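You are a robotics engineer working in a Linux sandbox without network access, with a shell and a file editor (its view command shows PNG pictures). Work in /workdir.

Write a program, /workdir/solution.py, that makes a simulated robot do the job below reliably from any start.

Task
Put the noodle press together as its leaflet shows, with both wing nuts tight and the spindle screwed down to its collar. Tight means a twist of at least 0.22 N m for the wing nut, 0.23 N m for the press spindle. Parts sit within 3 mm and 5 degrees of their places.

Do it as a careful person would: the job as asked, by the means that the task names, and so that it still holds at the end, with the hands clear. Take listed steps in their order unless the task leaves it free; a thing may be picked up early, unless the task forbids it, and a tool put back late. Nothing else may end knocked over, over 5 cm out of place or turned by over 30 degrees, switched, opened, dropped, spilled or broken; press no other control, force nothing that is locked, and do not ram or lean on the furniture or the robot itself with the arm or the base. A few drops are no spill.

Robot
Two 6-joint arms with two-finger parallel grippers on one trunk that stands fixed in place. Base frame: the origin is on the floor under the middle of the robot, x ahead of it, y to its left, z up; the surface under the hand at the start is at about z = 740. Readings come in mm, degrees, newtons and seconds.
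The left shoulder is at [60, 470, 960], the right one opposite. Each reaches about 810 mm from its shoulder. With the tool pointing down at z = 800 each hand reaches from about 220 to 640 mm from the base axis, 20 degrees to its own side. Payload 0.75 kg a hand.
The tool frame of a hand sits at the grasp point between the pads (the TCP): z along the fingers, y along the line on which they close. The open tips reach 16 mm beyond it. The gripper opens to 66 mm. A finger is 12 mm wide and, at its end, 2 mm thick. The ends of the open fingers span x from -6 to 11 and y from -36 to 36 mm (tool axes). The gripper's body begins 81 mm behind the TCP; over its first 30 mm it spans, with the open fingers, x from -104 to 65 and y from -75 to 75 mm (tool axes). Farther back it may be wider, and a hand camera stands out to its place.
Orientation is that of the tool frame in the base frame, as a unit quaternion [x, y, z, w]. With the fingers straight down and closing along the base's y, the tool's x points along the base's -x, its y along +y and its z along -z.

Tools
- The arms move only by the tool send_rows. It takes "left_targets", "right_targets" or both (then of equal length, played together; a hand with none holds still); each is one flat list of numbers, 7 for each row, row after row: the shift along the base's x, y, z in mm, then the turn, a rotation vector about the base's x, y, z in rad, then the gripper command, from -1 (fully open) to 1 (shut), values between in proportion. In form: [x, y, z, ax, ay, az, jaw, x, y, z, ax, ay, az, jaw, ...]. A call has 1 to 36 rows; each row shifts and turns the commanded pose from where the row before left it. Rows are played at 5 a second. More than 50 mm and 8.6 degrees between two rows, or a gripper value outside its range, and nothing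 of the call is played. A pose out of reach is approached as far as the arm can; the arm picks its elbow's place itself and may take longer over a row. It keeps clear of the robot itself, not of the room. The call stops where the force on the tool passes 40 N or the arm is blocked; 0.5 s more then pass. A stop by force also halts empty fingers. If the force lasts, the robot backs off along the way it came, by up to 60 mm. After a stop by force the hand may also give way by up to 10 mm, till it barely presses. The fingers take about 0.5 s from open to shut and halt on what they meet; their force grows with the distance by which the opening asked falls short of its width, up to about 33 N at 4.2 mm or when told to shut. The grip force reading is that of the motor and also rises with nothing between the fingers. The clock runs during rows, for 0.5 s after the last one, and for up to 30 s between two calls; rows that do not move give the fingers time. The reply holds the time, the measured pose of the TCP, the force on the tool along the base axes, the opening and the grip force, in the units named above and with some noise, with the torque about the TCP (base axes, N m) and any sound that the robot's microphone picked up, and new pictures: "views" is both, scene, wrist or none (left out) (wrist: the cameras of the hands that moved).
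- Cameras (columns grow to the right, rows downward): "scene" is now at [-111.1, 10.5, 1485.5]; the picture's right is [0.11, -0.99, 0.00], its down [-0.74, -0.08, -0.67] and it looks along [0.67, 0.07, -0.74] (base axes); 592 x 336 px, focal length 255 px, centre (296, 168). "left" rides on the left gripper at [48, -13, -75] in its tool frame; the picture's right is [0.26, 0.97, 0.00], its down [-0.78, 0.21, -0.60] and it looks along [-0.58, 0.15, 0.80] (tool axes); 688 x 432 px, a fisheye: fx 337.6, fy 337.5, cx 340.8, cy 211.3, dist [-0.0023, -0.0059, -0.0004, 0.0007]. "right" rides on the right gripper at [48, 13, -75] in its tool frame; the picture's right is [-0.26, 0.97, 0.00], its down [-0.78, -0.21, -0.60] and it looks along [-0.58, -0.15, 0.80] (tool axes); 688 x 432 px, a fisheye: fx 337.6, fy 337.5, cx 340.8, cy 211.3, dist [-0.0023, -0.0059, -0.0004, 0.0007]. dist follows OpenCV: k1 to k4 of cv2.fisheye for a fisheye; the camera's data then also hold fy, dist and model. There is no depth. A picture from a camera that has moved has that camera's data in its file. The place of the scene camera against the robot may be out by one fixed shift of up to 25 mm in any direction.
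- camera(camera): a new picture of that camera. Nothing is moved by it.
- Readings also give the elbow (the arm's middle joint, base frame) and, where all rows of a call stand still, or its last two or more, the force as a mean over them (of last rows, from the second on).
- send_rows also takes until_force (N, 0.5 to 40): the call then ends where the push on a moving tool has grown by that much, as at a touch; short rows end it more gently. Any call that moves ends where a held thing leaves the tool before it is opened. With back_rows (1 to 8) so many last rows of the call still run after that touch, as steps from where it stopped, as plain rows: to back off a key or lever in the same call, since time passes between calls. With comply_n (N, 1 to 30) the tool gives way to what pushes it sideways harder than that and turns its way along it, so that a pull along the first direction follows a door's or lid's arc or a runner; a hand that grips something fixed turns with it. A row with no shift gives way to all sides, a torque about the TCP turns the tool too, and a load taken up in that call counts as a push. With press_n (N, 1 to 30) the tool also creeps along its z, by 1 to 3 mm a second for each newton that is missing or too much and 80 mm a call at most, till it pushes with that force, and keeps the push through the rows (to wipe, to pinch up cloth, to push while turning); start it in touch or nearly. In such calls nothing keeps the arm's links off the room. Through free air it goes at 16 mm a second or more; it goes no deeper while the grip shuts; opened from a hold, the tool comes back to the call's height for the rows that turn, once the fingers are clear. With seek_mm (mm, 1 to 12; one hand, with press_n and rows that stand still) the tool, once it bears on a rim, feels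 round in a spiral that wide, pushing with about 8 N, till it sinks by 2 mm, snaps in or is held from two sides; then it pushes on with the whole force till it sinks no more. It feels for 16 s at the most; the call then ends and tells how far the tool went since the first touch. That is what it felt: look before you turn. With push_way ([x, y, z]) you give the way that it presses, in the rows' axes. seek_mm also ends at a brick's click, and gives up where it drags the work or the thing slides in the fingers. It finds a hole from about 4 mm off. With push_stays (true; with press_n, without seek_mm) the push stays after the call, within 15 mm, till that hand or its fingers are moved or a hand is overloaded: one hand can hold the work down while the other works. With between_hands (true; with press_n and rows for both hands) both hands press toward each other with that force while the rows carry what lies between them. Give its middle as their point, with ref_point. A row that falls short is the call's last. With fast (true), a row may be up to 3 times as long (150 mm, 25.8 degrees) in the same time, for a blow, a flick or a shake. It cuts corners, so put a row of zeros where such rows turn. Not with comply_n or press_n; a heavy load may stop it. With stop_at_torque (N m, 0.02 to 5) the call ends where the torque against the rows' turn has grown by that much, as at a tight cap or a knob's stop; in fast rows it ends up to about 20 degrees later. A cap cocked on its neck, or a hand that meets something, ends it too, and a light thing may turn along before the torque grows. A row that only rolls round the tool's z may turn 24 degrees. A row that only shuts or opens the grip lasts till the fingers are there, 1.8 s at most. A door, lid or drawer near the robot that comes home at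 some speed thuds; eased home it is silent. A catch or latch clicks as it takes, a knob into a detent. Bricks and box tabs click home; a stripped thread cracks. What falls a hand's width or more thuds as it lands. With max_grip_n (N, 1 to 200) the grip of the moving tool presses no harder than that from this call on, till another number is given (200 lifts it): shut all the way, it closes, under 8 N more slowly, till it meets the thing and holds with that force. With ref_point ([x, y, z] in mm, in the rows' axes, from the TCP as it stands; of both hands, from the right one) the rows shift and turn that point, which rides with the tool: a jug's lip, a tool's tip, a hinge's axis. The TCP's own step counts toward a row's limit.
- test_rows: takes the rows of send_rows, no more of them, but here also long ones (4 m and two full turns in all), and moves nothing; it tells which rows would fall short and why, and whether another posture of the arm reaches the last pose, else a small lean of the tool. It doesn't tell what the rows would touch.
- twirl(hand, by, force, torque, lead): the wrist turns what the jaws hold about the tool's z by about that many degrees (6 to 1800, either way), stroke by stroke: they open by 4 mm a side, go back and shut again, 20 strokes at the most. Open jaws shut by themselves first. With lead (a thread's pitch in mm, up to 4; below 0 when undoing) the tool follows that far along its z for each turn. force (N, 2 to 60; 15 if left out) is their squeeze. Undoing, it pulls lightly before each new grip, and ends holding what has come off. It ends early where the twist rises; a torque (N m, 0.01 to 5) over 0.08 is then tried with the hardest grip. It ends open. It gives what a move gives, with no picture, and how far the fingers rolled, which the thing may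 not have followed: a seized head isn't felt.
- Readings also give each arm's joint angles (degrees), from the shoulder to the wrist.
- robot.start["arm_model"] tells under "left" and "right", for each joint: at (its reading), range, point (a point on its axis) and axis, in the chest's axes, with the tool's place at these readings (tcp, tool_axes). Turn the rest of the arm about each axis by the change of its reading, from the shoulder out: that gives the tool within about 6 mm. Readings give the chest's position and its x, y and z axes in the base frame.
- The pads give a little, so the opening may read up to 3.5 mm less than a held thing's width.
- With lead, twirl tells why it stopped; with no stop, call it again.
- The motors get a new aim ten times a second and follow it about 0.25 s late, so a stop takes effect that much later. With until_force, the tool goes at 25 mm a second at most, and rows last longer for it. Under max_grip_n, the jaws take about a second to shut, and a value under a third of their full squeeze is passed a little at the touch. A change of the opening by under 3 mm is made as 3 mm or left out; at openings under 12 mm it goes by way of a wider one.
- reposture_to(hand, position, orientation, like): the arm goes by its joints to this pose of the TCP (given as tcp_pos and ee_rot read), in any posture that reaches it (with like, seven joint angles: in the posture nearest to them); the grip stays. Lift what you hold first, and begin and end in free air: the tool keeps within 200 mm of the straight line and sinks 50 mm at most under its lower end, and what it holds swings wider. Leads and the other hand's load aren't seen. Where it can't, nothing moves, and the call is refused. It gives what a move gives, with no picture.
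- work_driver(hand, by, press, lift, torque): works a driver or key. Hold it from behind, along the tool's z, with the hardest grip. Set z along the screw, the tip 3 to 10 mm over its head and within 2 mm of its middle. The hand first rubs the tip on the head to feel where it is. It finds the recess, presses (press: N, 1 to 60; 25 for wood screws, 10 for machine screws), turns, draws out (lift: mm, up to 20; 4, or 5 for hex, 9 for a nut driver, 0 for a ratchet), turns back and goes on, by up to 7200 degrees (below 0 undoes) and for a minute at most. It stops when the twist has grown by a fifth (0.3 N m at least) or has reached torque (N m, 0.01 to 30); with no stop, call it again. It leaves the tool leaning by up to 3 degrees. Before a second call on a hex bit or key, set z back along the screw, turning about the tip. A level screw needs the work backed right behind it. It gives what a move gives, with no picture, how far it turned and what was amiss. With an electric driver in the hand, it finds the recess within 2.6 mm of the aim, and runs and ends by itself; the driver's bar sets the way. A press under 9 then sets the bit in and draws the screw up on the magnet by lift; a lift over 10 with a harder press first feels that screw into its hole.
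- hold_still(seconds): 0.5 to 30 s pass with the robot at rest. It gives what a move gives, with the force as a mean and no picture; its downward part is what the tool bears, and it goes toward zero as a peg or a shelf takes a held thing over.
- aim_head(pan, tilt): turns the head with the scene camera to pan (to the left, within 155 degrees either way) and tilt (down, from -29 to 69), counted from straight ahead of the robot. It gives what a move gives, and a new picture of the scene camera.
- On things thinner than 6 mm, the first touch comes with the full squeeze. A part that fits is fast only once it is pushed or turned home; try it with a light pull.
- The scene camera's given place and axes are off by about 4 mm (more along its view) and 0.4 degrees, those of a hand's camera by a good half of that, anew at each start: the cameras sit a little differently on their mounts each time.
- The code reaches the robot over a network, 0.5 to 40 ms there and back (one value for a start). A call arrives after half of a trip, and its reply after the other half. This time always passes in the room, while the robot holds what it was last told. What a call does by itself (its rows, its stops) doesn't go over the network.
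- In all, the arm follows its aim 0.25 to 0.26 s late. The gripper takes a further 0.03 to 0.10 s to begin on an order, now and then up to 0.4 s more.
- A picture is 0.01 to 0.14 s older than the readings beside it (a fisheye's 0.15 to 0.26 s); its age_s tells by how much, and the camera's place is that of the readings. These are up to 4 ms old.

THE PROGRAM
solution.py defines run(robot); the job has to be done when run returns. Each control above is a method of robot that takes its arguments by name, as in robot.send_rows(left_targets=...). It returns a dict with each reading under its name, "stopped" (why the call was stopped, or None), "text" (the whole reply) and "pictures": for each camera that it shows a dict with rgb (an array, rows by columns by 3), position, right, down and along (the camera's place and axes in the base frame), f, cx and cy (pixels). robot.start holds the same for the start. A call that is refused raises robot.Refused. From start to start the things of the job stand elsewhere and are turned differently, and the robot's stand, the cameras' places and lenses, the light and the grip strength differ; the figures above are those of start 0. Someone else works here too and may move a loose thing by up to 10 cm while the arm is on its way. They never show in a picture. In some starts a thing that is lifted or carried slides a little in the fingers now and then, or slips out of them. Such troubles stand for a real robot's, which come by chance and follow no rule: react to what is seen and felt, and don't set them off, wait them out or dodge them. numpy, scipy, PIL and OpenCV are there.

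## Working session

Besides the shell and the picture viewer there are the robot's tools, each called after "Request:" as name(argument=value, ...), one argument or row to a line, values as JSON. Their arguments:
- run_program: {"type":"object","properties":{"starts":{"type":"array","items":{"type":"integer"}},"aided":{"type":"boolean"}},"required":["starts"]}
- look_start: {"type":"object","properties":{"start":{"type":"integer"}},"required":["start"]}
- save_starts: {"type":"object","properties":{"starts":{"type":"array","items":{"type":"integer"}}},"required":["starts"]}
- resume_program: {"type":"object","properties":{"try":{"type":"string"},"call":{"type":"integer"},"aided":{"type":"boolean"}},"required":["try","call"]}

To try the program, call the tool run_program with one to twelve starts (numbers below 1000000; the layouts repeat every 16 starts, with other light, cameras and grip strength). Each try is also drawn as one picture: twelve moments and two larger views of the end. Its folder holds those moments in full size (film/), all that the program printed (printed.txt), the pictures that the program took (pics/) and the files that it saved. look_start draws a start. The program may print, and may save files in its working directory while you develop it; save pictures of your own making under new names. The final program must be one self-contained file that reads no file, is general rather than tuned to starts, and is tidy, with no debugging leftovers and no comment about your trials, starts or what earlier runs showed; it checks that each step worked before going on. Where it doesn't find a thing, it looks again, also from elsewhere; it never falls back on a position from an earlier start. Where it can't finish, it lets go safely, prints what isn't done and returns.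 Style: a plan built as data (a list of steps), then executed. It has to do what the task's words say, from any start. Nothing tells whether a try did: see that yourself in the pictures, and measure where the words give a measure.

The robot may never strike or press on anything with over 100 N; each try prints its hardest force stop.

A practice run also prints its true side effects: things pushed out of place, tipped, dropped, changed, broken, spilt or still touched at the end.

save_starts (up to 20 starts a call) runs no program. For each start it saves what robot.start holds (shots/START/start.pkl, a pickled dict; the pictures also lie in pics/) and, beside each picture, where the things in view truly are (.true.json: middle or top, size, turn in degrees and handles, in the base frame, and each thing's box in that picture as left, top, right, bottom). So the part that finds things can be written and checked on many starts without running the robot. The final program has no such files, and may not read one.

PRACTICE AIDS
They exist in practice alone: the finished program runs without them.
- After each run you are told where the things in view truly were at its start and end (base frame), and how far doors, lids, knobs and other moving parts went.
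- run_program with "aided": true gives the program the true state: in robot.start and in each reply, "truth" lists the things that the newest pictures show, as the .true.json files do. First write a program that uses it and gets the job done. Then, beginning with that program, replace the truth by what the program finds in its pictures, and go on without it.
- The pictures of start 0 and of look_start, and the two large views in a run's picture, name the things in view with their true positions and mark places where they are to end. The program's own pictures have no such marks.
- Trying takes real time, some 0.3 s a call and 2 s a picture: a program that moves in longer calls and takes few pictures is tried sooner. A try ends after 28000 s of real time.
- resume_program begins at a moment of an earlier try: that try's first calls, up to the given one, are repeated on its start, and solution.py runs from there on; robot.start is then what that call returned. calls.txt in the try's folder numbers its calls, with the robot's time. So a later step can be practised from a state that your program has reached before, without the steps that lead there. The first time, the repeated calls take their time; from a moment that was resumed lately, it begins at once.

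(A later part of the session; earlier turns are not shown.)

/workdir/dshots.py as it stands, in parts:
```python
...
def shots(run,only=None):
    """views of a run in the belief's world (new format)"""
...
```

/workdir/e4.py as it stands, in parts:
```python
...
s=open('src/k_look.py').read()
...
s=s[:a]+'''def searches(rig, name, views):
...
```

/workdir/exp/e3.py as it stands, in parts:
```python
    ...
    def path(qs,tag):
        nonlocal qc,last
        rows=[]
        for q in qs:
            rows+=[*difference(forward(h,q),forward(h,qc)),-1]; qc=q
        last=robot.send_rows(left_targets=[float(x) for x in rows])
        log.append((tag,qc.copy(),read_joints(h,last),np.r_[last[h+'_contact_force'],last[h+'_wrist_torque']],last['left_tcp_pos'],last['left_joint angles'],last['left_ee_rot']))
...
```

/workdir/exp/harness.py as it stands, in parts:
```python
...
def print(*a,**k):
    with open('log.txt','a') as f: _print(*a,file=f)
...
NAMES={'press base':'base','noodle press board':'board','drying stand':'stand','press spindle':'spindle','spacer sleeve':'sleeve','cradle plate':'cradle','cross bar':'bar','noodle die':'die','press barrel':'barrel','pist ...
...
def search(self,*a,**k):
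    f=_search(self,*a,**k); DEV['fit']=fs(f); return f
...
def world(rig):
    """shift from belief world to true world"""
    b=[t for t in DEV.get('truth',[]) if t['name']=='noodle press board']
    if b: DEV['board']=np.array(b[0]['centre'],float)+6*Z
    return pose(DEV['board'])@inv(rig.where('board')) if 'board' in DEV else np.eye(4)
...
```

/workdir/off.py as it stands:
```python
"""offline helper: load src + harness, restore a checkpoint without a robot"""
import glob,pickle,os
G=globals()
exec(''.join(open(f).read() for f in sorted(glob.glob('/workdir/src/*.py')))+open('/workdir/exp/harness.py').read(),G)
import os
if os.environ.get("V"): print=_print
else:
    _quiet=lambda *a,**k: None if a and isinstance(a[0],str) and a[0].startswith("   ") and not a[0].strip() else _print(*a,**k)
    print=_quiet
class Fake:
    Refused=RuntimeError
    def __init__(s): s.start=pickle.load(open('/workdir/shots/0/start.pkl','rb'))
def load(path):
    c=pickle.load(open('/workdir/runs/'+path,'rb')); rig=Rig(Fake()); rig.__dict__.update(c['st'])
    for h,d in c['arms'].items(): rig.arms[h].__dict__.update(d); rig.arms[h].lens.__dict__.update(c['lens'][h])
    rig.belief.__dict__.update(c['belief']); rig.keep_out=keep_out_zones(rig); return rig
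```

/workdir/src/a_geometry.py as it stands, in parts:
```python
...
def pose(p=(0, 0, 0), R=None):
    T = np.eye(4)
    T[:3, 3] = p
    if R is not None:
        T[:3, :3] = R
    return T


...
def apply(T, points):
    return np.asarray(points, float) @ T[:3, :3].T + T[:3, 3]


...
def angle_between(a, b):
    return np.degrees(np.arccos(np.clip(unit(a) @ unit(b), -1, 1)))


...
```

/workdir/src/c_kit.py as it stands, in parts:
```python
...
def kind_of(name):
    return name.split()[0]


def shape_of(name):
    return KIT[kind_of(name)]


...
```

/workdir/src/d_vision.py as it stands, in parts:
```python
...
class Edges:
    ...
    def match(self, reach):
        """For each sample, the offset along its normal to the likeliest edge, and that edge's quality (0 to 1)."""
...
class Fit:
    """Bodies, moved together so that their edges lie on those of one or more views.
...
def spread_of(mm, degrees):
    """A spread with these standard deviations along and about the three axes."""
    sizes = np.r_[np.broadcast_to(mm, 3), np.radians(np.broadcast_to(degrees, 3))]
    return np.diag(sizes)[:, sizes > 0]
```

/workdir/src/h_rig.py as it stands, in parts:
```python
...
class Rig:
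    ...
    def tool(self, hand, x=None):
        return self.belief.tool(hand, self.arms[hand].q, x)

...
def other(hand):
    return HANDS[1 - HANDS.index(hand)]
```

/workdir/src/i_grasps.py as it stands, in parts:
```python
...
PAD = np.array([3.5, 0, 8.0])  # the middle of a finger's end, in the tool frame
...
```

View /workdir/pics/a.png

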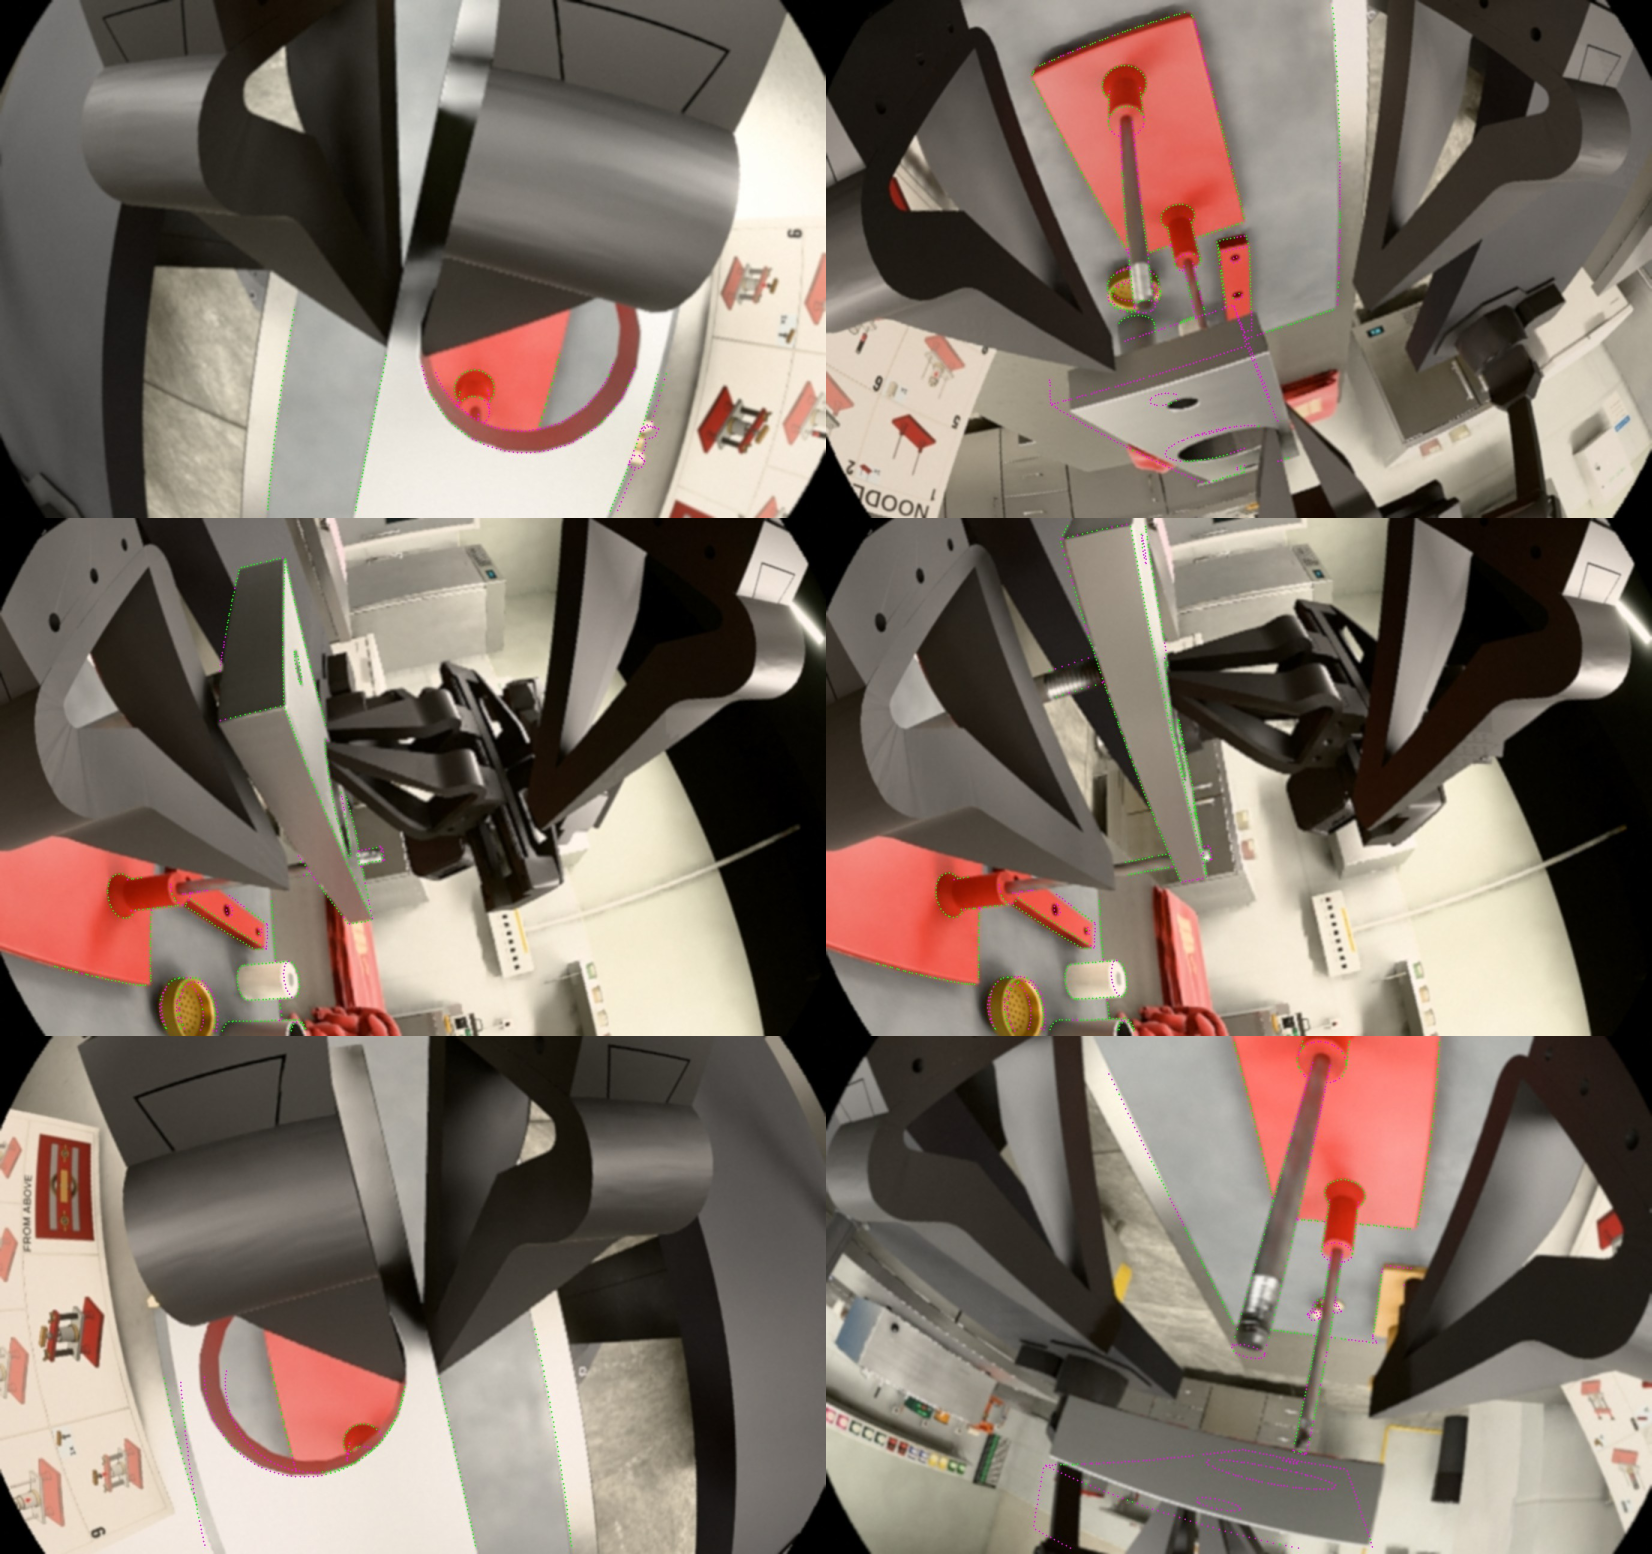

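```bash
cd /workdir && python3 - <<'E'
import pickle,numpy as np
np.set_printoptions(precision=1,suppress=True,linewidth=200)
L=pickle.load(open('runs/050_start87/log.pkl','rb'))
for n,name,a,r in L:
    if n in (168,195,203,204,205,206,208,209): print(n,np.array(r['right_joint angles']))
for n,name,a,r in L:
    if 97<=n<=112: print(n,np.array(r['left_joint angles']),np.array(r['left_tcp_pos']),len(a.get('left_targets',[]))//7, np.reshape(a.get('left_targets',[0]*7),(-1,7))[:,:3].sum(0))
E
cat src/f_belief.py src/g_room.py | head -190
```

```text
168 [ 40.3  40.3   0.   44.9  24.1  72.4 129.6]
195 [ 40.5  40.6   0.   44.7  23.1  72.2 130.6]
203 [ 42.9  52.1   0.   22.9  14.1  89.6 134.9]
204 [ 42.9  49.8   0.   27.8  13.7  87.3 134.5]
205 [ 42.9  42.7   0.   42.   14.1  80.2 133.1]
206 [ 43.6  29.2   0.   71.8  13.2  65.6 129.3]
208 [ 42.9  -1.7   0.  131.1  11.9  34.3 126.3]
209 [ 41.8 -15.2   0.  162.1  12.1  15.7 124.3]
97 [ 40.6  42.2   0.   47.2  28.5  67.  130.4] [477.8  -3.3 984.3] 0 [0 0 0]
98 [ 40.6  40.4   0.   56.3  30.5  58.3 124.8] [478.   -2.4 957.4] 2 [0. 0. 0.]
99 [ 40.6  40.4   0.   56.3  30.5  58.3 124.8] [478.   -2.4 957.4] 0 [0 0 0]
100 [ 42.   46.1   0.   41.7  22.5  71.2 134.4] [478.6  -4.2 965. ] 9 [-1.  -4.4  4.6]
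101 [ 42.   46.1   0.   41.7  22.5  71.2 134.4] [478.6  -4.2 965. ] 0 [0 0 0]
102 [ 42.7  50.1   0.   31.5  19.1  79.5 138.1] [477.9  -3.2 971.8] 7 [-1.   0.5 11.4]
103 [ 43.1  49.5   0.   32.1  17.8  79.4 138.6] [476.9  -2.6 973.1] 26 [-0.9  5.7 11.6]
104 [ 42.7  49.5   0.   33.7  19.2  77.7 137.2] [478.6  -3.5 966.6] 5 [ 3.8 -0.9 -6.6]
105 [ 42.7  49.5   0.   33.7  19.3  77.7 137.2] [478.7  -3.5 966.5] 0 [0 0 0]
106 [ 43.9  57.3   0.   16.2  14.8  89.3 141.9] [477.9  -3.6 972.9] 8 [-3.  -4.1 -4.1]
107 [ 46.4  56.    0.   18.8  14.7  88.1 141.4] [456.4 -20.6 972.9] 26 [-0.5  4.1 -6.1]
108 [ 46.1  53.5   0.   24.2  15.7  84.  139.8] [458.9 -21.8 972.2] 5 [ 3.8  0.4 11.3]
109 [ 46.1  53.5   0.   24.2  15.7  84.  139.8] [458.9 -21.8 972.2] 0 [0 0 0]
110 [ 47.4  55.7   0.   16.1  11.8  93.3 142.9] [446.5 -11.5 984.1] 10 [-15.    9.1  13.1]
111 [ 47.9  56.3   0.   16.3  10.5  94.2 143.5] [444.6  -9.1 975.4] 26 [-21.2 -16.5   4.7]
112 [ 46.8  58.7   0.   13.9  11.3  93.7 143.5] [456.1  -7.9 963.8] 11 [ 29.8  15.3 -35.3]


# --------------------------------------------------------------- calibration
class Belief:
    """A Kalman filter over all that the readings get wrong, and over where the things are.

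    For each arm: joint offsets, where its shoulder is, how its camera sits, and the play at the tool.
    For each thing: its pose on its carrier, which is a hand, another thing, or None for the bench.
    """
    PLAY = np.r_[[0.8] * 3, np.radians([0.25] * 3)]

    def __init__(self):
        self.at, self.x, self.P = {}, np.zeros(0), np.zeros((0, 0))
        self.anchors = {}  # name: (carrier, pivot, pose)
        for hand in HANDS:
            self.reset(hand, "joints", np.diag(np.radians([2.0] * 6)))
            self.reset(hand, "shoulder", spread_of(8, 0.4))
            self.reset(hand, "mount", spread_of((1.4, 1.4, 2.7), 0.25))
            self.reset(hand, "play", np.diag(self.PLAY))
        self.reset("scene", "mount", spread_of(12, 0.4))

    def reset(self, owner, what, spread):
        if (owner, what) not in self.at:
            self.at[owner, what] = slice(len(self.x), len(self.x) + 6)
            self.x, self.P = np.pad(self.x, (0, 6)), np.pad(self.P, (0, 6))
        at = self.at[owner, what]
        self.x[at] = self.P[at, :] = self.P[:, at] = 0
        self.loosen(owner, what, spread)

    def loosen(self, owner, what, spread):
        at = self.at[owner, what]
        self.P[at, at] += spread @ spread.T + 1e-12 * np.eye(6)

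    def part(self, owner, what, x=None):
        return (self.x if x is None else x)[self.at[owner, what]]

    def stand(self, hand, x=None):
        """The motion from an arm's own base frame to the world."""
        return pose(shoulder(hand)) @ twist(self.part(hand, "shoulder", x)) @ pose(-shoulder(hand))

    def links(self, hand, q, x=None):
        forearm, tool = links(hand, q + self.part(hand, "joints", x))
        stand = self.stand(hand, x)
        return stand @ forearm, stand @ tool @ twist(self.part(hand, "play", x))

    def tool(self, hand, q, x=None):
        return self.links(hand, q, x)[1]

    def joints(self, hand, T):
        """The joint readings at which the tool is truly at T."""
        own = inv(self.stand(hand)) @ T @ inv(twist(self.part(hand, "play")))
        return inverse(hand, own) - self.part(hand, "joints")

    def put(self, name, carrier, T, spread, pivot=None):
        """A thing is at T on a carrier. The spread is in the carrier's axes, about the pivot or the thing's middle."""
        self.anchors[name] = carrier, apply(T, shape_of(name).centre) if pivot is None else pivot, T
        self.reset(name, "pose", spread)

    def fix(self, name):
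        """From now on, all else is reckoned from where this thing is believed to be."""
        at = self.at[name, "pose"]
        self.P = self.P - self.P[:, at] @ np.linalg.solve(self.P[at, at] + 1e-9 * np.eye(6), self.P[at, :])

    def carrier(self, name):
        return self.anchors[name][0]

    def local(self, name, x=None):
        """A thing's pose on its carrier."""
        _, pivot, T = self.anchors[name]
        return pose(pivot) @ twist(self.part(name, "pose", x)) @ pose(-pivot) @ T

    def moved(self, hand, radians):
        """The play changes as the arm moves."""
        at, kept = self.at[hand, "play"], np.exp(-0.02 - radians / 0.4)
        self.x[at] *= kept
        self.P[at, :] *= kept
        self.P[:, at] *= kept
        self.loosen(hand, "play", np.diag(self.PLAY * np.sqrt(1 - kept ** 2)))

    def slopes(self, function):
        """How the pose function(x) twists, in its own frame, with each number of the state."""
        here, steps = function(self.x), 1e-5 * np.eye(len(self.x))
        H = np.zeros((6, len(self.x)))
        for at in self.at.values():
            if np.any(function(self.x + steps[at].sum(0)) != here):
                H[:, at] = np.array([untwist(inv(here) @ function(self.x + step)) for step in steps[at]]).T / 1e-5
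        return H

    def doubt(self, function):
        H = self.slopes(function)
        return H @ self.P @ H.T

    def observe(self, function, measure):
        """Takes in a camera's measurement of the pose function(x) of a frame, as seen from that camera.

        measure(spread) gives a Fit in that frame, or None. Apparent size tells little about depth.
        """
        H = self.slopes(function)
        depth = np.r_[0.008 * inv(function(self.x))[:3, 3], 0, 0, 0]
        prior = H @ self.P @ H.T + np.diag(np.r_[[0.12] * 3, np.radians([0.08] * 3)] ** 2) + np.outer(depth, depth)
        fit = measure(np.linalg.cholesky(prior))
        if fit is not None:
            gain = self.P @ H.T @ np.linalg.inv(prior)
            self.x = self.x + gain @ fit.spread @ fit.z
            self.P = self.P - gain @ (prior - fit.covariance()) @ gain.T
            self.P = (self.P + self.P.T) / 2
        return fit


# ---------------------------------------------------------------- collisions
ROOMY = 15.0  # clearances are only told up to this


class Cloud:
    """Points on a moving thing, each with the margin that it should keep, sorted into small groups."""

    def __init__(self, points, margins):
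        groups = [np.c_[points, np.broadcast_to(margins, len(points))]]
        while len(groups[0]) > 24:
            groups = [half for g in groups for half in np.array_split(g[np.argsort(g[:, np.ptp(g[:, :3], axis=0).argmax()])], 2)]
        self.groups = np.array([np.resize(g, (len(groups[0]), 4)) for g in groups])
        self.centres = self.groups[..., :3].mean(1)
        self.radii = (np.linalg.norm(self.groups[..., :3] - self.centres[:, None], axis=2) + self.groups[..., 3]).max(1)
        self.centre = self.centres.mean(0)
        self.radius = (np.linalg.norm(self.centres - self.centre, axis=1) + self.radii).max()

    def clearance(self, poses, bodies):
        """For each of many poses, the least room left between the points and the (shape, pose) bodies."""
        if len(poses) > 2000:
            return np.concatenate([self.clearance(half, bodies) for half in np.array_split(poses, 2)])
        least = np.full(len(poses), ROOMY)
        middles = poses[:, :3, :3] @ self.centre + poses[:, :3, 3]
        for shape, T in bodies:
            near = np.flatnonzero((shape.distance(apply(inv(T), middles)) < self.radius + ROOMY) & (least > -ROOMY))
            if not len(near):
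                continue
            local = inv(T) @ poses[near]
            turn, shift = np.swapaxes(local[:, :3, :3], 1, 2), local[:, None, :3, 3]
            bound = shape.distance((self.centres @ turn + shift).reshape(-1, 3)).reshape(len(near), -1) - self.radii
            m, k = np.nonzero(bound < least[near, None])
            if len(m):
                points = self.groups[k, :, :3] @ turn[m] + shift[m]
                gaps = shape.distance(points.reshape(-1, 3)).reshape(len(m), -1) - self.groups[k, :, 3]
                np.minimum.at(least, near[m], gaps.min(1))
        return least


def finger_cloud(shape):
    fine, coarse = shape.surface(3.0), shape.surface(6.0)
    points = np.vstack([fine[fine[:, 2] > -12], coarse[coarse[:, 2] <= -12]])
    return Cloud(points, 1.0 + 0.05 * (16 - points[:, 2]))


FINGER_CLOUDS = {side: finger_cloud(shape) for side, shape in FINGERS.items()}
PALM_CLOUD = Cloud(PALM.surface(6.0), 2.0)
FOREARM_CLOUD = Cloud(np.linspace(0, FOREARM, 16)[:, None] * Z, 45.0)
PART_CLOUDS = {kind: Cloud(shape.surface(7.0), 2.0) for kind, shape in KIT.items() if kind not in ("board", "base", "stand")}


def hand_bodies(tool, opening):
    return [(PALM, tool)] + [(FINGERS[side], tool @ pose(side * opening / 2 * Y)) for side in (1, -1)]


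def hand_clearance(forearms, tools, opening, bodies):
    """The room that the fingers have, and the room that the rest of the arm has."""
    apart = np.zeros_like(tools)
    apart[:, :3, 3] = tools[:, :3, 1] * np.reshape(opening, (-1, 1)) / 2
    gaps = [FINGER_CLOUDS[side].clearance(tools + side * apart, bodies) for side in (1, -1)]
    return np.array([np.minimum(*gaps), np.minimum(PALM_CLOUD.clearance(tools, bodies), FOREARM_CLOUD.clearance(forearms, bodies))])


def leeway(q):
    """How far postures are from a stretched elbow, a straight or folded wrist, and the joints' limits: 0 is too near, 1 is ample."""
    degrees = np.degrees(q)
    block_inward = np.maximum(np.cos(q[..., 5]) * -1, 0)
    return np.stack([(degrees[..., 2] - 29) / 20, (degrees[..., 4] - 14) / 20, (120 - 22 * block_inward - degrees[..., 4]) / 12,
                     (np.degrees(np.minimum(q - JOINT_LOW, JOINT_HIGH - q)) / [20, 6, 20, 20, 20, 20]).min(-1) - 0.15], -1)


def strain(q):
    """How awkward postures are: 0 at ease, infinite where they mustn't be used."""
    room = leeway(q)
    return np.where(room.min(-1) < 0, np.inf, np.sum(np.maximum(1 - room, 0) ** 2, -1))


LEVERS = np.array([500, 500, 400, 150, 200, 80.0])  # about how many mm a joint moves the hand for each radian


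def stretch(a, b, step=10.0):
    """Postures on the straight way from a to b in joint space."""
```

```bash
cd /workdir && cp -r src old/src_ctx13 && cat > t24.py <<'E'
"""held-part looks: own camera vs onlooker; misses and wrong tilts"""
import re,glob,sys,collections,numpy as np
S=collections.defaultdict(list); bad=[]
for f in sorted(glob.glob('runs/0[3-9]*/log.txt')):
    if int(f[5:8])<int(sys.argv[1]): continue
    held=None
    for l in open(f):
        m=re.search(r'PLAN (\w+(?: left| right)?) ([lr]) ',l)
        if m: plan=m.groups()
        if l.startswith('    take '): held=plan
        if 'seen_in_seat' in l or 'Setback' in l or l.startswith('    lower') or '=== ' in l or ' lay ' in l or 'approach' in l: held=None
        m=re.match(r' #(\d+) look (\w)',l)
        if m and held:
            k=re.search(r'\| %s ([\d.]+)/(\d+) z([\d.]+)( NO)? at\[[^]]*\] t(\d+)(?: err\[([^]]*)\] y\S+ t(\d+))?'%held[0],l)
            if k:
                own=m[2]==held[1]; e=np.array(k[6].split(),float) if k[6] else np.zeros(3)
                S[held[0].split()[0],own].append((float(k[1]),int(k[2]),float(k[3]),bool(k[4]),abs(int(k[5])-int(k[7] or k[5])),np.hypot(*e[:2]),f[5:-8],int(m[1])))
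for k,v in sorted(S.items()):
    a=np.array([x[:6] for x in v],float)
    print(k,len(v),'share',np.percentile(a[:,0],[5,50]).round(2),'sup',np.percentile(a[:,1],[5,50]).round(),'NO',int(a[:,3].sum()),'z>4',int((a[:,2]>4).sum()),'dt>4',int((a[:,4]>4).sum()),'dt>7',int((a[:,4]>7).sum()))
for k,v in sorted(S.items()):
    if not k[1]:
        print(k,' '.join('%s#%d:%.2f/%d/z%.0f/dt%d/e%.0f'%(x[6].replace('_start','_'),x[7],x[0],x[1],x[2],x[4],x[5]) for x in v if x[3])[:900])
for k,v in sorted(S.items()):
    if k[1]:
        print(k,' '.join('%s#%d:%.2f/%d/z%.0f/dt%d%s'%(x[6].replace('_start','_'),x[7],x[0],x[1],x[2],x[4],'NO'*x[3]) for x in v if x[3] or x[4]>5)[:600])
E
python3 t24.py 34; python3 - <<'E'
import pickle,glob,numpy as np
import sys; sys.path.insert(0,'/workdir')
from off import *
B=[]
for f in glob.glob('/workdir/runs/0[45]*/cp_[01]*.pkl'):
    c=pickle.load(open(f,'rb'))
    B+=[np.degrees(d['bias']) for d in c['arms'].values()]
B=np.abs(B); print(len(B),np.percentile(B,[50,95,99,100],axis=0))
E
```

```text
('bar', False) 189 share [0.09 0.72] sup [ 22. 131.] NO 21 z>4 9 dt>4 22 dt>7 7
('bar', True) 32 share [0.42 0.68] sup [115. 242.] NO 1 z>4 4 dt>4 2 dt>7 1
('barrel', False) 138 share [0.34 0.62] sup [30. 70.] NO 0 z>4 1 dt>4 16 dt>7 12
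('barrel', True) 40 share [0.37 0.46] sup [132. 168.] NO 0 z>4 1 dt>4 5 dt>7 4
('cradle', False) 1458 share [0.6 0.7] sup [150. 224.] NO 31 z>4 34 dt>4 22 dt>7 15
('cradle', True) 63 share [0.36 0.52] sup [126. 159.] NO 1 z>4 2 dt>4 5 dt>7 4
('die', False) 210 share [0.27 0.48] sup [18. 54.] NO 11 z>4 0 dt>4 0 dt>7 0
('die', True) 75 share [0.39 0.51] sup [106. 156.] NO 0 z>4 0 dt>4 0 dt>7 0
('nut', False) 323 share [0.   0.43] sup [ 0. 20.] NO 114 z>4 0 dt>4 7 dt>7 2
('nut', True) 124 share [0.2  0.47] sup [32. 94.] NO 10 z>4 2 dt>4 3 dt>7 3
('piston', False) 131 share [0.29 0.6 ] sup [22. 59.] NO 7 z>4 1 dt>4 12 dt>7 6
('piston', True) 39 share [0.39 0.52] sup [62. 88.] NO 0 z>4 0 dt>4 2 dt>7 1
('sleeve', False) 274 share [0.44 0.81] sup [35. 86.] NO 8 z>4 2 dt>4 20 dt>7 12
('sleeve', True) 70 share [0.33 0.49] sup [39. 70.] NO 1 z>4 0 dt>4 7 dt>7 4
('spindle', False) 102 share [0.29 0.4 ] sup [23. 56.] NO 3 z>4 0 dt>4 0 dt>7 0
('spindle', True) 27 share [0.23 0.47] sup [29. 61.] NO 2 z>4 0 dt>4 1 dt>7 1
('bar', False) 039_38#291:0.02/7/z0/dt6/e0 039_38#293:0.03/9/z0/dt5/e0 039_38#295:0.04/12/z1/dt6/e0 039_38#297:0.05/16/z0/dt6/e1 039_38#299:0.62/193/z6/dt7/e1 043_70#292:0.04/11/z1/dt7/e0 043_70#294:0.04/12/z1/dt7/e0 043_70#296:0.04/13/z0/dt7/e0 043_70#301:0.03/10/z0/dt8/e2 043_70#306:0.03/10/z0/dt8/e1 043_70#311:0.02/5/z1/dt6/e1 043_70#313:0.60/181/z7/dt7/e1 043_70#316:0.75/190/z6/dt4/e2 050_86#372:0.17/46/z4/dt8/e1 050_86#374:0.18/47/z3/dt8/e1 050_86#376:0.20/54/z3/dt8/e1 050_86#381:0.17/40/z3/dt8/e2 050_86#386:0.16/38/z2/dt8/e1 050_86#391:0.14/32/z4/dt7/e2 050_86#393:0.53/64/z5/dt7/e1 050_93#358:0.70/182/z5/dt2/e0
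('barrel', False) 
('cradle', False) 038_21#42:0.78/213/z5/dt1/e1 038_22#40:0.84/350/z6/dt0/e2 038_22#42:0.82/351/z6/dt0/e2 038_22#44:0.81/346/z6/dt0/e2 038_30#78:0.69/313/z6/dt2/e3 041_62#99:0.50/240/z7/dt5/e10 042_32#592:0.23/82/z5/dt4/e3 042_32#596:0.14/43/z0/dt5/e2 042_32#599:0.16/56/z2/dt11/e2 042_32#601:0.68/226/z7/dt7/e2 042_32#607:0.43/159/z6/dt5/e2 042_32#609:0.36/134/z5/dt5/e2 042_32#611:0.36/134/z6/dt5/e2 042_32#614:0.30/112/z6/dt8/e2 042_32#616:0.75/287/z5/dt3/e2 042_32#622:0.11/49/z2/dt22/e4 042_32#624:0.85/314/z6/dt1/e2 042_44#588:0.19/67/z4/dt8/e3 043_66#70:0.78/271/z6/dt1/e2 043_66#73:0.80/274/z6/dt1/e2 043_66#76:0.75/262/z5/dt1/e2 050_87#53:0.74/258/z6/dt0/e7 050_87#55:0.72/251/z6/dt0/e7 050_87#57:0.73/250/z6/dt0/e7 050_87#60:0.68/238/z5/dt1/e6 050_87#84:0.83/285/z5/dt1/e5 050_87#114:0.12/53/z3/dt31/e6 050_87#198:0.23/95/z4/dt11/e2 050_87#200:0.24/97/z3/dt11/e2 050_87#202:0.15/61/z2/dt11/e2 050_87#207:0.15/
('die', False) 043_66#265:0.23/14/z1/dt0/e1 043_66#407:0.24/15/z0/dt1/e1 043_66#497:0.26/17/z1/dt1/e2 043_66#582:0.27/19/z1/dt0/e1 043_66#624:0.23/16/z1/dt0/e1 043_66#706:0.22/13/z1/dt0/e1 043_66#747:0.24/15/z1/dt0/e0 043_66#878:0.26/18/z1/dt0/e1 043_66#920:0.25/17/z1/dt0/e1 043_66#961:0.24/15/z1/dt1/e1 043_66#1182:0.27/17/z1/dt0/e2
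('nut', False) 034_10#373:0.14/11/z1/dt0/e0 034_10#505:0.20/3/z0/dt1/e2 034_10#507:0.21/2/z0/dt1/e2 034_10#509:0.20/3/z0/dt1/e2 034_10#511:0.02/0/z0/dt1/e2 034_10#615:0.41/8/z0/dt1/e1 034_10#617:0.38/7/z0/dt1/e1 034_10#619:0.41/7/z0/dt1/e1 034_10#624:0.41/5/z0/dt3/e1 034_10#626:0.16/2/z0/dt8/e1 034_10#634:0.35/9/z0/dt4/e1 034_10#636:0.37/6/z0/dt4/e1 034_10#638:0.44/7/z0/dt4/e1 034_10#641:0.42/8/z0/dt5/e1 034_10#643:0.29/6/z0/dt4/e1 034_13#475:0.48/5/z0/dt0/e0 034_13#477:0.45/5/z0/dt0/e0 034_13#479:0.43/6/z1/dt0/e1 034_13#482:0.12/1/z0/dt1/e0 034_13#484:0.00/0/z0/dt0/e0 034_13#489:0.44/7/z1/dt1/e0 034_13#491:0.28/7/z1/dt1/e0 034_13#493:0.28/7/z0/dt1/e0 034_13#497:0.20/6/z0/dt1/e0 038_17#500:0.37/9/z0/dt0/e0 038_17#502:0.37/9/z0/dt0/e0 038_17#504:0.42/9/z0/dt0/e0 038_17#506:0.40/7/z0/dt2/e1 038_17#508:0.16/2/z0/dt2/e1 038_21#373:0.00/0/z0/dt1/e0 038_21#375:0.00/0/z0/dt1/e0 038_21#377:0.00/0/z0/dt1/e0 038
('piston', False) 050_89#158:0.21/21/z1/dt3/e2 050_89#172:0.25/24/z1/dt6/e4 050_89#174:0.26/22/z2/dt6/e4 050_89#176:0.25/22/z2/dt6/e4 050_89#179:0.17/17/z2/dt8/e3 050_89#181:0.23/22/z2/dt9/e3 050_89#196:0.14/8/z2/dt2/e0
('sleeve', False) 034_13#252:0.19/12/z0/dt5/e1 038_21#192:0.38/34/z5/dt4/e3 038_21#194:0.38/31/z5/dt4/e3 040_52#207:0.24/25/z3/dt5/e3 040_52#209:0.24/24/z3/dt5/e3 040_52#211:0.24/24/z3/dt5/e3 040_52#215:0.24/28/z3/dt6/e3 040_52#216:0.24/29/z2/dt6/e3
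('spindle', False) 043_74#912:0.16/12/z1/dt1/e1 043_74#914:0.24/17/z1/dt1/e1 043_74#918:0.25/31/z0/dt1/e1
('bar', True) 039_38#289:0.79/220/z4/dt6 043_70#290:0.76/201/z5/dt8 050_86#370:0.73/198/z5/dt0NO
('barrel', True) 038_17#121:0.55/223/z1/dt178 039_44#150:0.37/130/z1/dt6 041_49#250:0.39/150/z1/dt178 041_57#231:0.68/272/z1/dt178 043_65#123:0.56/223/z1/dt178
('cradle', True) 041_49#100:0.70/174/z1/dt178 042_32#589:0.37/132/z6/dt11NO 050_87#168:0.42/153/z3/dt12 050_87#196:0.44/162/z3/dt11
('die', True) 
('nut', True) 039_35#345:0.18/26/z2/dt35NO 039_38#330:0.25/42/z2/dt3NO 039_38#497:0.08/15/z2/dt3NO 040_55#336:0.15/31/z2/dt1NO 043_66#1538:0.21/19/z4/dt10NO 043_70#343:0.20/30/z1/dt4NO 043_70#718:0.10/19/z2/dt0NO 043_73#340:0.17/40/z1/dt1NO 050_82#347:0.08/9/z1/dt12NO 050_86#444:0.22/49/z2/dt0NO
('piston', True) 034_11#165:0.33/65/z4/dt177 050_89#169:0.43/62/z2/dt6
('sleeve', True) 041_49#369:0.58/99/z0/dt177 041_50#467:0.43/60/z1/dt179 041_59#419:0.40/38/z2/dt28 041_59#441:0.62/76/z1/dt180 043_65#208:0.15/18/z2/dt2NO
('spindle', True) 041_49#759:0.06/17/z0/dt20NO 043_70#1013:0.16/22/z4/dt1NO
498 [[0.12 0.23 0.4  0.22 0.43 0.41]
 [0.51 0.6  0.93 1.06 1.02 1.14]
 [1.25 1.31 1.74 1.69 1.8  1.85]
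 [3.53 3.37 5.48 2.2  4.03 3.44]]
```

```bash
cd /workdir && cat src/d_vision.py | sed -n '95,303p'; grep -n "cradle" src/c_kit.py
```

```text
                soft = cv2.GaussianBlur(self.likeness()[..., colour], (0, 0), blur) * np.float32(2.5 * blur / 8)
                maps.append(np.dstack([cv2.Sobel(soft, cv2.CV_32F, 1, 0), cv2.Sobel(soft, cv2.CV_32F, 0, 1)]))
            self._cache[blur] = maps
        return self._cache[blur]

    def cast(self, bodies, rays):
        """Distance to, and colour of, the first of the (shape, pose) bodies along each ray."""
        depth, colour = np.full(len(rays), np.inf), np.zeros(len(rays), int)
        for shape, T, *margin in bodies:
            t, c = shape.cast(apply(inv(T), self.pose[:3, 3]), rays @ T[:3, :3], *margin)
            colour, depth = np.where(t < depth, c, colour), np.minimum(t, depth)
        return depth, colour


class Edges:
    """The edges of some bodies that a view should show."""

    def __init__(self, view, bodies, others=(), step=3.0):
        self.view = view
        eye = view.pose[:3, 3]
        rows = []
        for shape, T in bodies:
            s = shape.edges_from(apply(inv(T), eye))
            rows.append(np.c_[apply(T, s[:, :3]), s[:, 3:6] @ T[:3, :3].T, s[:, [6, 14]]])
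        s = np.vstack(rows)
        uv = view.project(s[:, :3])
        along = (view.project(s[:, :3] + 0.1 * s[:, 3:6]) - uv) * 10
        pixels = np.minimum(np.linalg.norm(along, axis=1) * s[:, 6], step) * view.inside(uv)
        keep = np.flatnonzero(np.diff(np.floor(np.cumsum(pixels) / step + 1e-6), prepend=0) > 0)
        s, uv, normal = s[keep], uv[keep], unit(along[keep])[:, ::-1] * (1, -1)
        solid = [*bodies, *others]
        depth = np.linalg.norm(s[:, :3] - eye, axis=1)
        seen = view.cast(solid + view.blockers, unit(s[:, :3] - eye))[0] > depth - 0.3
        s, self.uv, self.normal = s[seen], uv[seen], normal[seen]
        self.points, self.weight = s[:, :3], s[:, 7]
        beside = np.vstack([self.uv - 2 * self.normal, self.uv + 2 * self.normal])
        self.sides = view.cast(solid, view.rays(beside))[1].reshape(2, -1)

    def __len__(self):
        return len(self.points)

    def motion(self, frame):
        """Pixels that each sample moves for a small twist of the bodies in that frame (n x 2 x 6)."""
        axes = frame[:3, :3].T
        moves = [np.broadcast_to(a, self.points.shape) for a in axes]
        moves += [np.cross(a, self.points - frame[:3, 3]) for a in axes]
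        steps = np.array([0.01] * 3 + [1e-4] * 3)[:, None, None]
        return ((self.view.project(self.points + np.array(moves) * steps) - self.uv) / steps).transpose(1, 2, 0)

    def coarse_scores(self, shifts, blur):
        """How well the edges match for each of many sets of pixel shifts (m x n x 2)."""
        edges, *slopes = self.view.fields(blur)
        uv = self.uv + shifts
        nx, ny = self.normal.T
        score = np.sum(sample(edges, uv) * np.c_[nx * nx - ny * ny, 2 * nx * ny].astype(np.float32), 2) @ self.weight
        for colour, slope in zip((RED, YELLOW), slopes):
            rise = (self.sides[1] == colour) * 1.0 - (self.sides[0] == colour)
            k = np.flatnonzero(rise)
            if len(k):
                score += 1.5 * np.sum(sample(slope, uv[:, k]) * self.normal[k], 2) @ (rise * self.weight)[k]
        return score

    def match(self, reach):
        """For each sample, the offset along its normal to the likeliest edge, and that edge's quality (0 to 1)."""
        n = int(np.ceil(reach)) + 3
        offsets = np.arange(-n, n + 1)
        line = self.uv[:, None] + offsets[None, :, None] * self.normal[:, None]
        sideways = self.normal[:, None, ::-1] * (1.5, -1.5)
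        left, middle, right = (sample(self.view.rgb, line + k * sideways) for k in (-1, 0, 1))
        colours = (left + middle + right) / 3
        across = np.sqrt(np.mean(np.gradient(colours, axis=1) ** 2, 2))
        along = np.sqrt(np.mean((right - left) ** 2, 2)) / 3
        quality = across ** 2 / (across ** 2 + 12 + 3 * along ** 2)
        rows, columns = np.arange(len(self))[:, None], np.arange(len(offsets))
        pixel = np.clip(np.rint(line), 0, self.view.size - 1).astype(int)
        likeness = self.view.likeness()[pixel[..., 1], pixel[..., 0]]
        for side, shift in ((0, -2), (1, 2)):
            there, mine, other = np.clip(columns + shift, 0, 2 * n), self.sides[side][:, None], self.sides[1 - side][:, None]
            agrees = likeness[rows, there, mine]
            outline = (mine != other) & ((other == RED) | (other == YELLOW))
            quality *= (0.25 + 0.75 * agrees) * (1 - 0.6 * outline * likeness[rows, there, other])
        peak = np.zeros(across.shape, bool)
        peak[:, 1:-1] = (across[:, 1:-1] >= across[:, :-2]) & (across[:, 1:-1] > across[:, 2:])
        best = np.argmax(quality * peak * across ** 0.15 * np.exp(-0.5 * (offsets / reach) ** 2), 1).clip(1, 2 * n - 1)
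        rows = rows[:, 0]
        a, b, c = across[rows, best - 1], across[rows, best], across[rows, best + 1]
        offset = offsets[best] + np.clip(0.5 * (a - c) / np.minimum(a - 2 * b + c, -1e-6), -0.5, 0.5)
        return offset, (quality * peak)[rows, best]


class Fit:
    """Bodies, moved together so that their edges lie on those of one or more views.

    The motion is twist(spread @ z) in the given frame, with z standard normal beforehand.
    """
    PIXEL_NOISE = 1.5  # well over a sample's own scatter: neighbours share their errors

    def __init__(self, views, bodies, frame, spread, others=(), z=None):
        self.views, self.bodies, self.frame, self.spread, self.others = views, bodies, frame, spread, others
        self.z = np.zeros(spread.shape[1]) if z is None else z
        self.information = np.zeros((len(self.z),) * 2)
        self.support = self.expected = 0.0

    @property
    def motion(self):
        return self.frame @ twist(self.spread @ self.z) @ inv(self.frame)

    @property
    def pose(self):
        return self.motion @ self.bodies[0][1]

    @property
    def share(self):
        """The share of the expected edges that were found."""
        return self.support / (self.expected + 5)

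    def fill(self):
        """How much of the first body is in sight and has its colour, in the view that shows it best."""
        shape, shares = self.bodies[0][0], []
        points = apply(self.pose, np.random.default_rng(0).uniform(shape.corners.min(0), shape.corners.max(0), (400, 3)))
        for view in self.views:
            uv, rays = view.project(points), unit(points - view.pose[:3, 3])
            depth, colour = view.cast([(shape, self.pose)], rays)
            shown = view.inside(uv) & (depth < view.cast([*self.others, *view.blockers], rays)[0])
            column, row = np.rint(uv[shown]).astype(int).T
            shares.append(view.likeness()[row, column, colour[shown]].sum() / (np.isfinite(depth).sum() + 1))
        return max(shares)

    def edges(self, step=3.0):
        motion = self.motion
        bodies = [(shape, motion @ T) for shape, T in self.bodies]
        found = [Edges(view, bodies, self.others, step) for view in self.views]
        frame = pose(apply(motion, self.frame[:3, 3]), self.frame[:3, :3])
        return [(e, e.motion(frame) @ self.spread) for e in found if len(e)]

    def refine(self, reaches=(4, 2.5, 1.5)):
        for reach in reaches:
            found = self.edges()
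            if not found:
                break
            slope = np.vstack([np.einsum("nk,nkj->nj", e.normal, J) for e, J in found])
            offset, quality = np.hstack([e.match(reach) for e, _ in found])
            weight = np.hstack([e.weight for e, _ in found])
            change = np.zeros(len(self.z))
            for scale in reach * np.array([1, 0.7, 0.5, 0.4, 0.4]):
                miss = offset - slope @ change
                w = weight * quality / (1 + (miss / scale) ** 2) ** 2 / self.PIXEL_NOISE ** 2
                self.information = slope.T @ (w[:, None] * slope)
                change = np.linalg.solve(self.information + np.eye(len(change)), slope.T @ (w * offset) - self.z)
            self.z = self.z + change
            good = quality * np.exp(-0.5 * (offset - slope @ change) ** 2)
            self.support, self.expected = good @ weight, weight.sum()
        return self

    def search(self, tries=3):
        """Looks over the whole spread, coarse to fine, and refines the best few places."""
        found = self.edges()
        if not found:
            return self
        count = sum(len(e) for e, _ in found)
        found = self.edges(3.0 * max(1, count / 220)) or found
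        slope = np.vstack([np.einsum("nk,nkj->nj", e.normal, J) for e, J in found])
        metric = slope.T @ slope / len(slope)
        pixels = np.sqrt(np.trace(metric))
        if pixels < 2:
            return self.refine()
        blurs = [b for b in (8, 4, 2) if b <= max(2, pixels / 2.5)]
        random = np.random.default_rng(0)

        def scores(dz, blur):
            total = sum(e.coarse_scores(np.tensordot(dz, J, (1, 2)), blur) for e, J in found)
            return total / len(slope) - 0.004 * np.sum((self.z + dz) ** 2, 1)

        def distinct(dz, score, apart, most):
            chosen = []
            for _ in range(most):
                chosen.append(dz[np.argmax(score)])
                gap = dz - chosen[-1]
                score = np.where(np.sum(gap @ metric * gap, 1) < apart ** 2, -np.inf, score)
                if not np.isfinite(score.max()):
                    break
            return chosen

        dz = 1.3 * random.standard_normal((2000, len(self.z)))
        dz[0] = 0
        seeds = distinct(dz, scores(dz, blurs[0]), 1.2 * blurs[0], tries + 3)
        for blur in blurs:
            local = np.linalg.cholesky(np.linalg.inv(np.eye(len(self.z)) + 2 * metric / blur ** 2))
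            best = []
            for seed in seeds:
                for width in (1.2, 0.6):
                    dz = seed + width * random.standard_normal((120, len(self.z))) @ local.T
                    score = scores(dz, blur)
                    seed = dz[np.argsort(score)[-8:]].mean(0)
                best.append((seed, score.max()))
            seeds = distinct(np.array([b[0] for b in best]), np.array([b[1] for b in best]), blur, len(best))
        fits = [Fit(self.views, self.bodies, self.frame, self.spread, self.others, self.z + seed).refine()
                for seed in seeds[:tries]]
        return max(fits, key=lambda f: f.support - 0.3 * f.expected - 0.5 * f.z @ f.z)

    def covariance(self):
        """Of the twist in the frame."""
        return self.spread @ np.linalg.inv(self.information + np.eye(len(self.z))) @ self.spread.T


def spread_of(mm, degrees):
    """A spread with these standard deviations along and about the three axes."""
    sizes = np.r_[np.broadcast_to(mm, 3), np.radians(np.broadcast_to(degrees, 3))]
    return np.diag(sizes)[:, sizes > 0]
36:    "cradle": Shape().box((-31, -88, 0), (31, 88, 14), GREY, holes=[(0, ROD, 4.6), (0, -ROD, 4.6), (0, 0, 24.3)]),
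```

```bash
cd /workdir && cat > t25.py <<'E'
"""wide refit where the onlooker missed the held part"""
import sys,io,contextlib
sys.argv=['x','38']
with contextlib.redirect_stdout(io.StringIO()): exec(open('t24.py').read())
CASES=collections.defaultdict(list)
for k,v in S.items():
    if not k[1]:
        for x in v:
            if x[3]: CASES[x[6]].append((x[7],k[0],x))
exec(open('dshots.py').read())
for run,cs in CASES.items():
    try: V=shots(run,[c[0] for c in cs])
    except Exception as e: print(run,e); continue
    for n,kind,x in cs:
        if n not in V: continue
        v=V[n]; s=[s for s in pickle.load(open('runs/%s/shots.pkl'%run,'rb')) if s['n']==n][0]; tool=s['arms'][other(v.owner)][0][1]
        name=min([m for m in v.things if kind_of(m)==kind],key=lambda m:np.linalg.norm(v.things[m][:3,3]-tool[:3,3]))
        f=Fit([v],[(shape_of(name),v.things[name])],tool@pose(PAD),spread_of((4,3,4),(3,10,3)),[(shape_of(m),T) for m,T in v.things.items() if m!=name]).search()
        T=v.world@f.pose; c=apply(T,shape_of(name).centre); L=sorted([t for t in v.truth if NAMES.get(t['name'])==kind],key=lambda t:np.linalg.norm(c-t['centre']))
        if kind!='nut' or f.share>0.4 and f.support>12: print(run[:3]+run[9:],n,kind,'%.2f/%d dt%d e%.0f -> %.2f/%.0f z%.1f'%(x[0],x[1],x[4],x[5],f.share,f.support,np.linalg.norm(f.z)),L and 'dt%.0f e%.0f'%(abs(angle_between(T[:3,2],Z)-L[0]['tilt']),np.hypot(*(c-L[0]['centre'])[:2])))
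E
time python3 t25.py | paste - - | cut -c1-170
```

```text
038_start21 min() iterable argument is empty	038_start22 min() iterable argument is empty
038_start30 min() iterable argument is empty	04162 99 cradle 0.50/240 dt5 e10 -> 0.69/320 z3.1 dt0 e1
042_start32 min() iterable argument is empty	042_start44 min() iterable argument is empty
04366 70 cradle 0.78/271 dt1 e2 -> 0.87/300 z2.9 dt2 e8	04366 73 cradle 0.80/274 dt1 e2 -> 0.87/298 z2.9 dt3 e8
04366 76 cradle 0.75/262 dt1 e2 -> 0.87/299 z3.0 dt3 e8	04366 265 die 0.23/14 dt0 e1 -> 0.32/27 z3.2 dt4 e2
04366 407 die 0.24/15 dt1 e1 -> 0.06/3 z0.6 dt1 e1	04366 497 die 0.26/17 dt1 e2 -> 0.25/25 z2.8 dt2 e3
04366 582 die 0.27/19 dt0 e1 -> 0.08/4 z1.2 dt2 e1	04366 624 die 0.23/16 dt0 e1 -> 0.33/19 z0.6 dt4 e1
04366 706 die 0.22/13 dt0 e1 -> 0.32/17 z0.6 dt1 e1	04366 747 die 0.24/15 dt0 e0 -> 0.23/21 z2.9 dt5 e2
04366 878 die 0.26/18 dt0 e1 -> 0.21/11 z1.2 dt1 e3	04366 920 die 0.25/17 dt0 e1 -> 0.24/25 z3.5 dt3 e3
04366 961 die 0.24/15 dt1 e1 -> 0.24/23 z2.9 dt3 e3	04366 1182 die 0.27/17 dt0 e2 -> 0.10/6 z0.5 dt0 e1
05087 53 cradle 0.74/258 dt0 e7 -> 0.75/264 z2.0 dt0 e1	05087 55 cradle 0.72/251 dt0 e7 -> 0.73/254 z1.9 dt0 e1
05087 57 cradle 0.73/250 dt0 e7 -> 0.73/253 z2.0 dt0 e1	05087 60 cradle 0.68/238 dt1 e6 -> 0.67/249 z1.8 dt0 e1
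05087 84 cradle 0.83/285 dt1 e5 -> 0.85/293 z1.0 dt1 e2	05087 114 cradle 0.12/53 dt31 e6 -> 0.77/359 z2.1 dt22 e7
05087 198 cradle 0.23/95 dt11 e2 -> 0.68/299 z2.8 dt8 e1	05087 200 cradle 0.24/97 dt11 e2 -> 0.71/318 z2.5 dt7 e2
05087 202 cradle 0.15/61 dt11 e2 -> 0.61/270 z3.3 dt9 e1	05087 207 cradle 0.15/49 dt19 e1 -> 0.36/131 z2.8 dt3 e10
05089 158 piston 0.21/21 dt3 e2 -> 0.61/60 z1.2 dt1 e0	05089 172 piston 0.25/24 dt6 e4 -> 0.59/56 z1.2 dt1 e1
05089 174 piston 0.26/22 dt6 e4 -> 0.54/47 z1.2 dt0 e0	05089 176 piston 0.25/22 dt6 e4 -> 0.53/47 z1.5 dt0 e1
05089 179 piston 0.17/17 dt8 e3 -> 0.44/43 z1.1 dt1 e1	05089 181 piston 0.23/22 dt9 e3 -> 0.43/38 z2.7 dt1 e4
05089 196 piston 0.14/8 dt2 e0 -> 0.41/21 z1.1 dt2 e4	04052 207 sleeve 0.24/25 dt5 e3 -> 0.91/92 z0.9 dt2 e1
04052 209 sleeve 0.24/24 dt5 e3 -> 0.91/89 z0.9 dt2 e1	04052 211 sleeve 0.24/24 dt5 e3 -> 0.89/89 z0.9 dt2 e1
04052 215 sleeve 0.24/28 dt6 e3 -> 0.88/104 z0.9 dt0 e2	04052 216 sleeve 0.24/29 dt6 e3 -> 0.88/103 z0.9 dt0 e2
03938 291 bar 0.02/7 dt6 e0 -> 0.79/248 z2.0 dt1 e4	03938 293 bar 0.03/9 dt5 e0 -> 0.93/286 z2.1 dt0 e4
03938 295 bar 0.04/12 dt6 e0 -> 0.93/291 z1.8 dt0 e3	03938 297 bar 0.05/16 dt6 e1 -> 0.84/266 z2.0 dt1 e4
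03938 299 bar 0.62/193 dt7 e1 -> 0.85/272 z4.0 dt0 e3	04370 292 bar 0.04/11 dt7 e0 -> 0.82/249 z2.3 dt0 e4
04370 294 bar 0.04/12 dt7 e0 -> 0.93/279 z2.3 dt1 e4	04370 296 bar 0.04/13 dt7 e0 -> 0.93/281 z2.4 dt1 e5
04370 301 bar 0.03/10 dt8 e2 -> 0.76/236 z2.5 dt0 e6	04370 306 bar 0.03/10 dt8 e1 -> 0.76/233 z2.7 dt0 e7
04370 311 bar 0.02/5 dt6 e1 -> 0.76/236 z4.2 dt1 e8	04370 313 bar 0.60/181 dt7 e1 -> 0.76/237 z5.0 dt1 e5
04370 316 bar 0.75/190 dt4 e2 -> 0.76/144 z8.3 dt5 e6	05086 372 bar 0.17/46 dt8 e1 -> 0.59/135 z2.2 dt0 e1
05086 374 bar 0.18/47 dt8 e1 -> 0.59/136 z2.3 dt0 e1	05086 376 bar 0.20/54 dt8 e1 -> 0.61/140 z2.3 dt0 e1
05086 381 bar 0.17/40 dt8 e2 -> 0.35/75 z7.5 dt5 e3	05086 386 bar 0.16/38 dt8 e1 -> 0.24/58 z3.1 dt8 e3
05086 391 bar 0.14/32 dt7 e2 -> 0.33/69 z5.2 dt7 e5	05086 393 bar 0.53/64 dt7 e1 -> 0.15/34 z1.5 dt0 e3
05093 358 bar 0.70/182 dt2 e0 -> 0.83/214 z1.8 dt6 e3	038_start17 min() iterable argument is empty
038_start27 min() iterable argument is empty	03935 370 nut 0.26/11 dt0 e1 -> 0.44/18 z0.4 dt1 e1
04374 912 spindle 0.16/12 dt1 e1 -> 0.34/25 z0.5 dt1 e2	04374 914 spindle 0.24/17 dt1 e1 -> 0.40/26 z0.4 dt0 e2
04374 918 spindle 0.25/31 dt1 e1 -> 0.35/27 z3.7 dt6 e6	
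real	0m16.381s
user	0m20.903s
sys	0m0.471s
```

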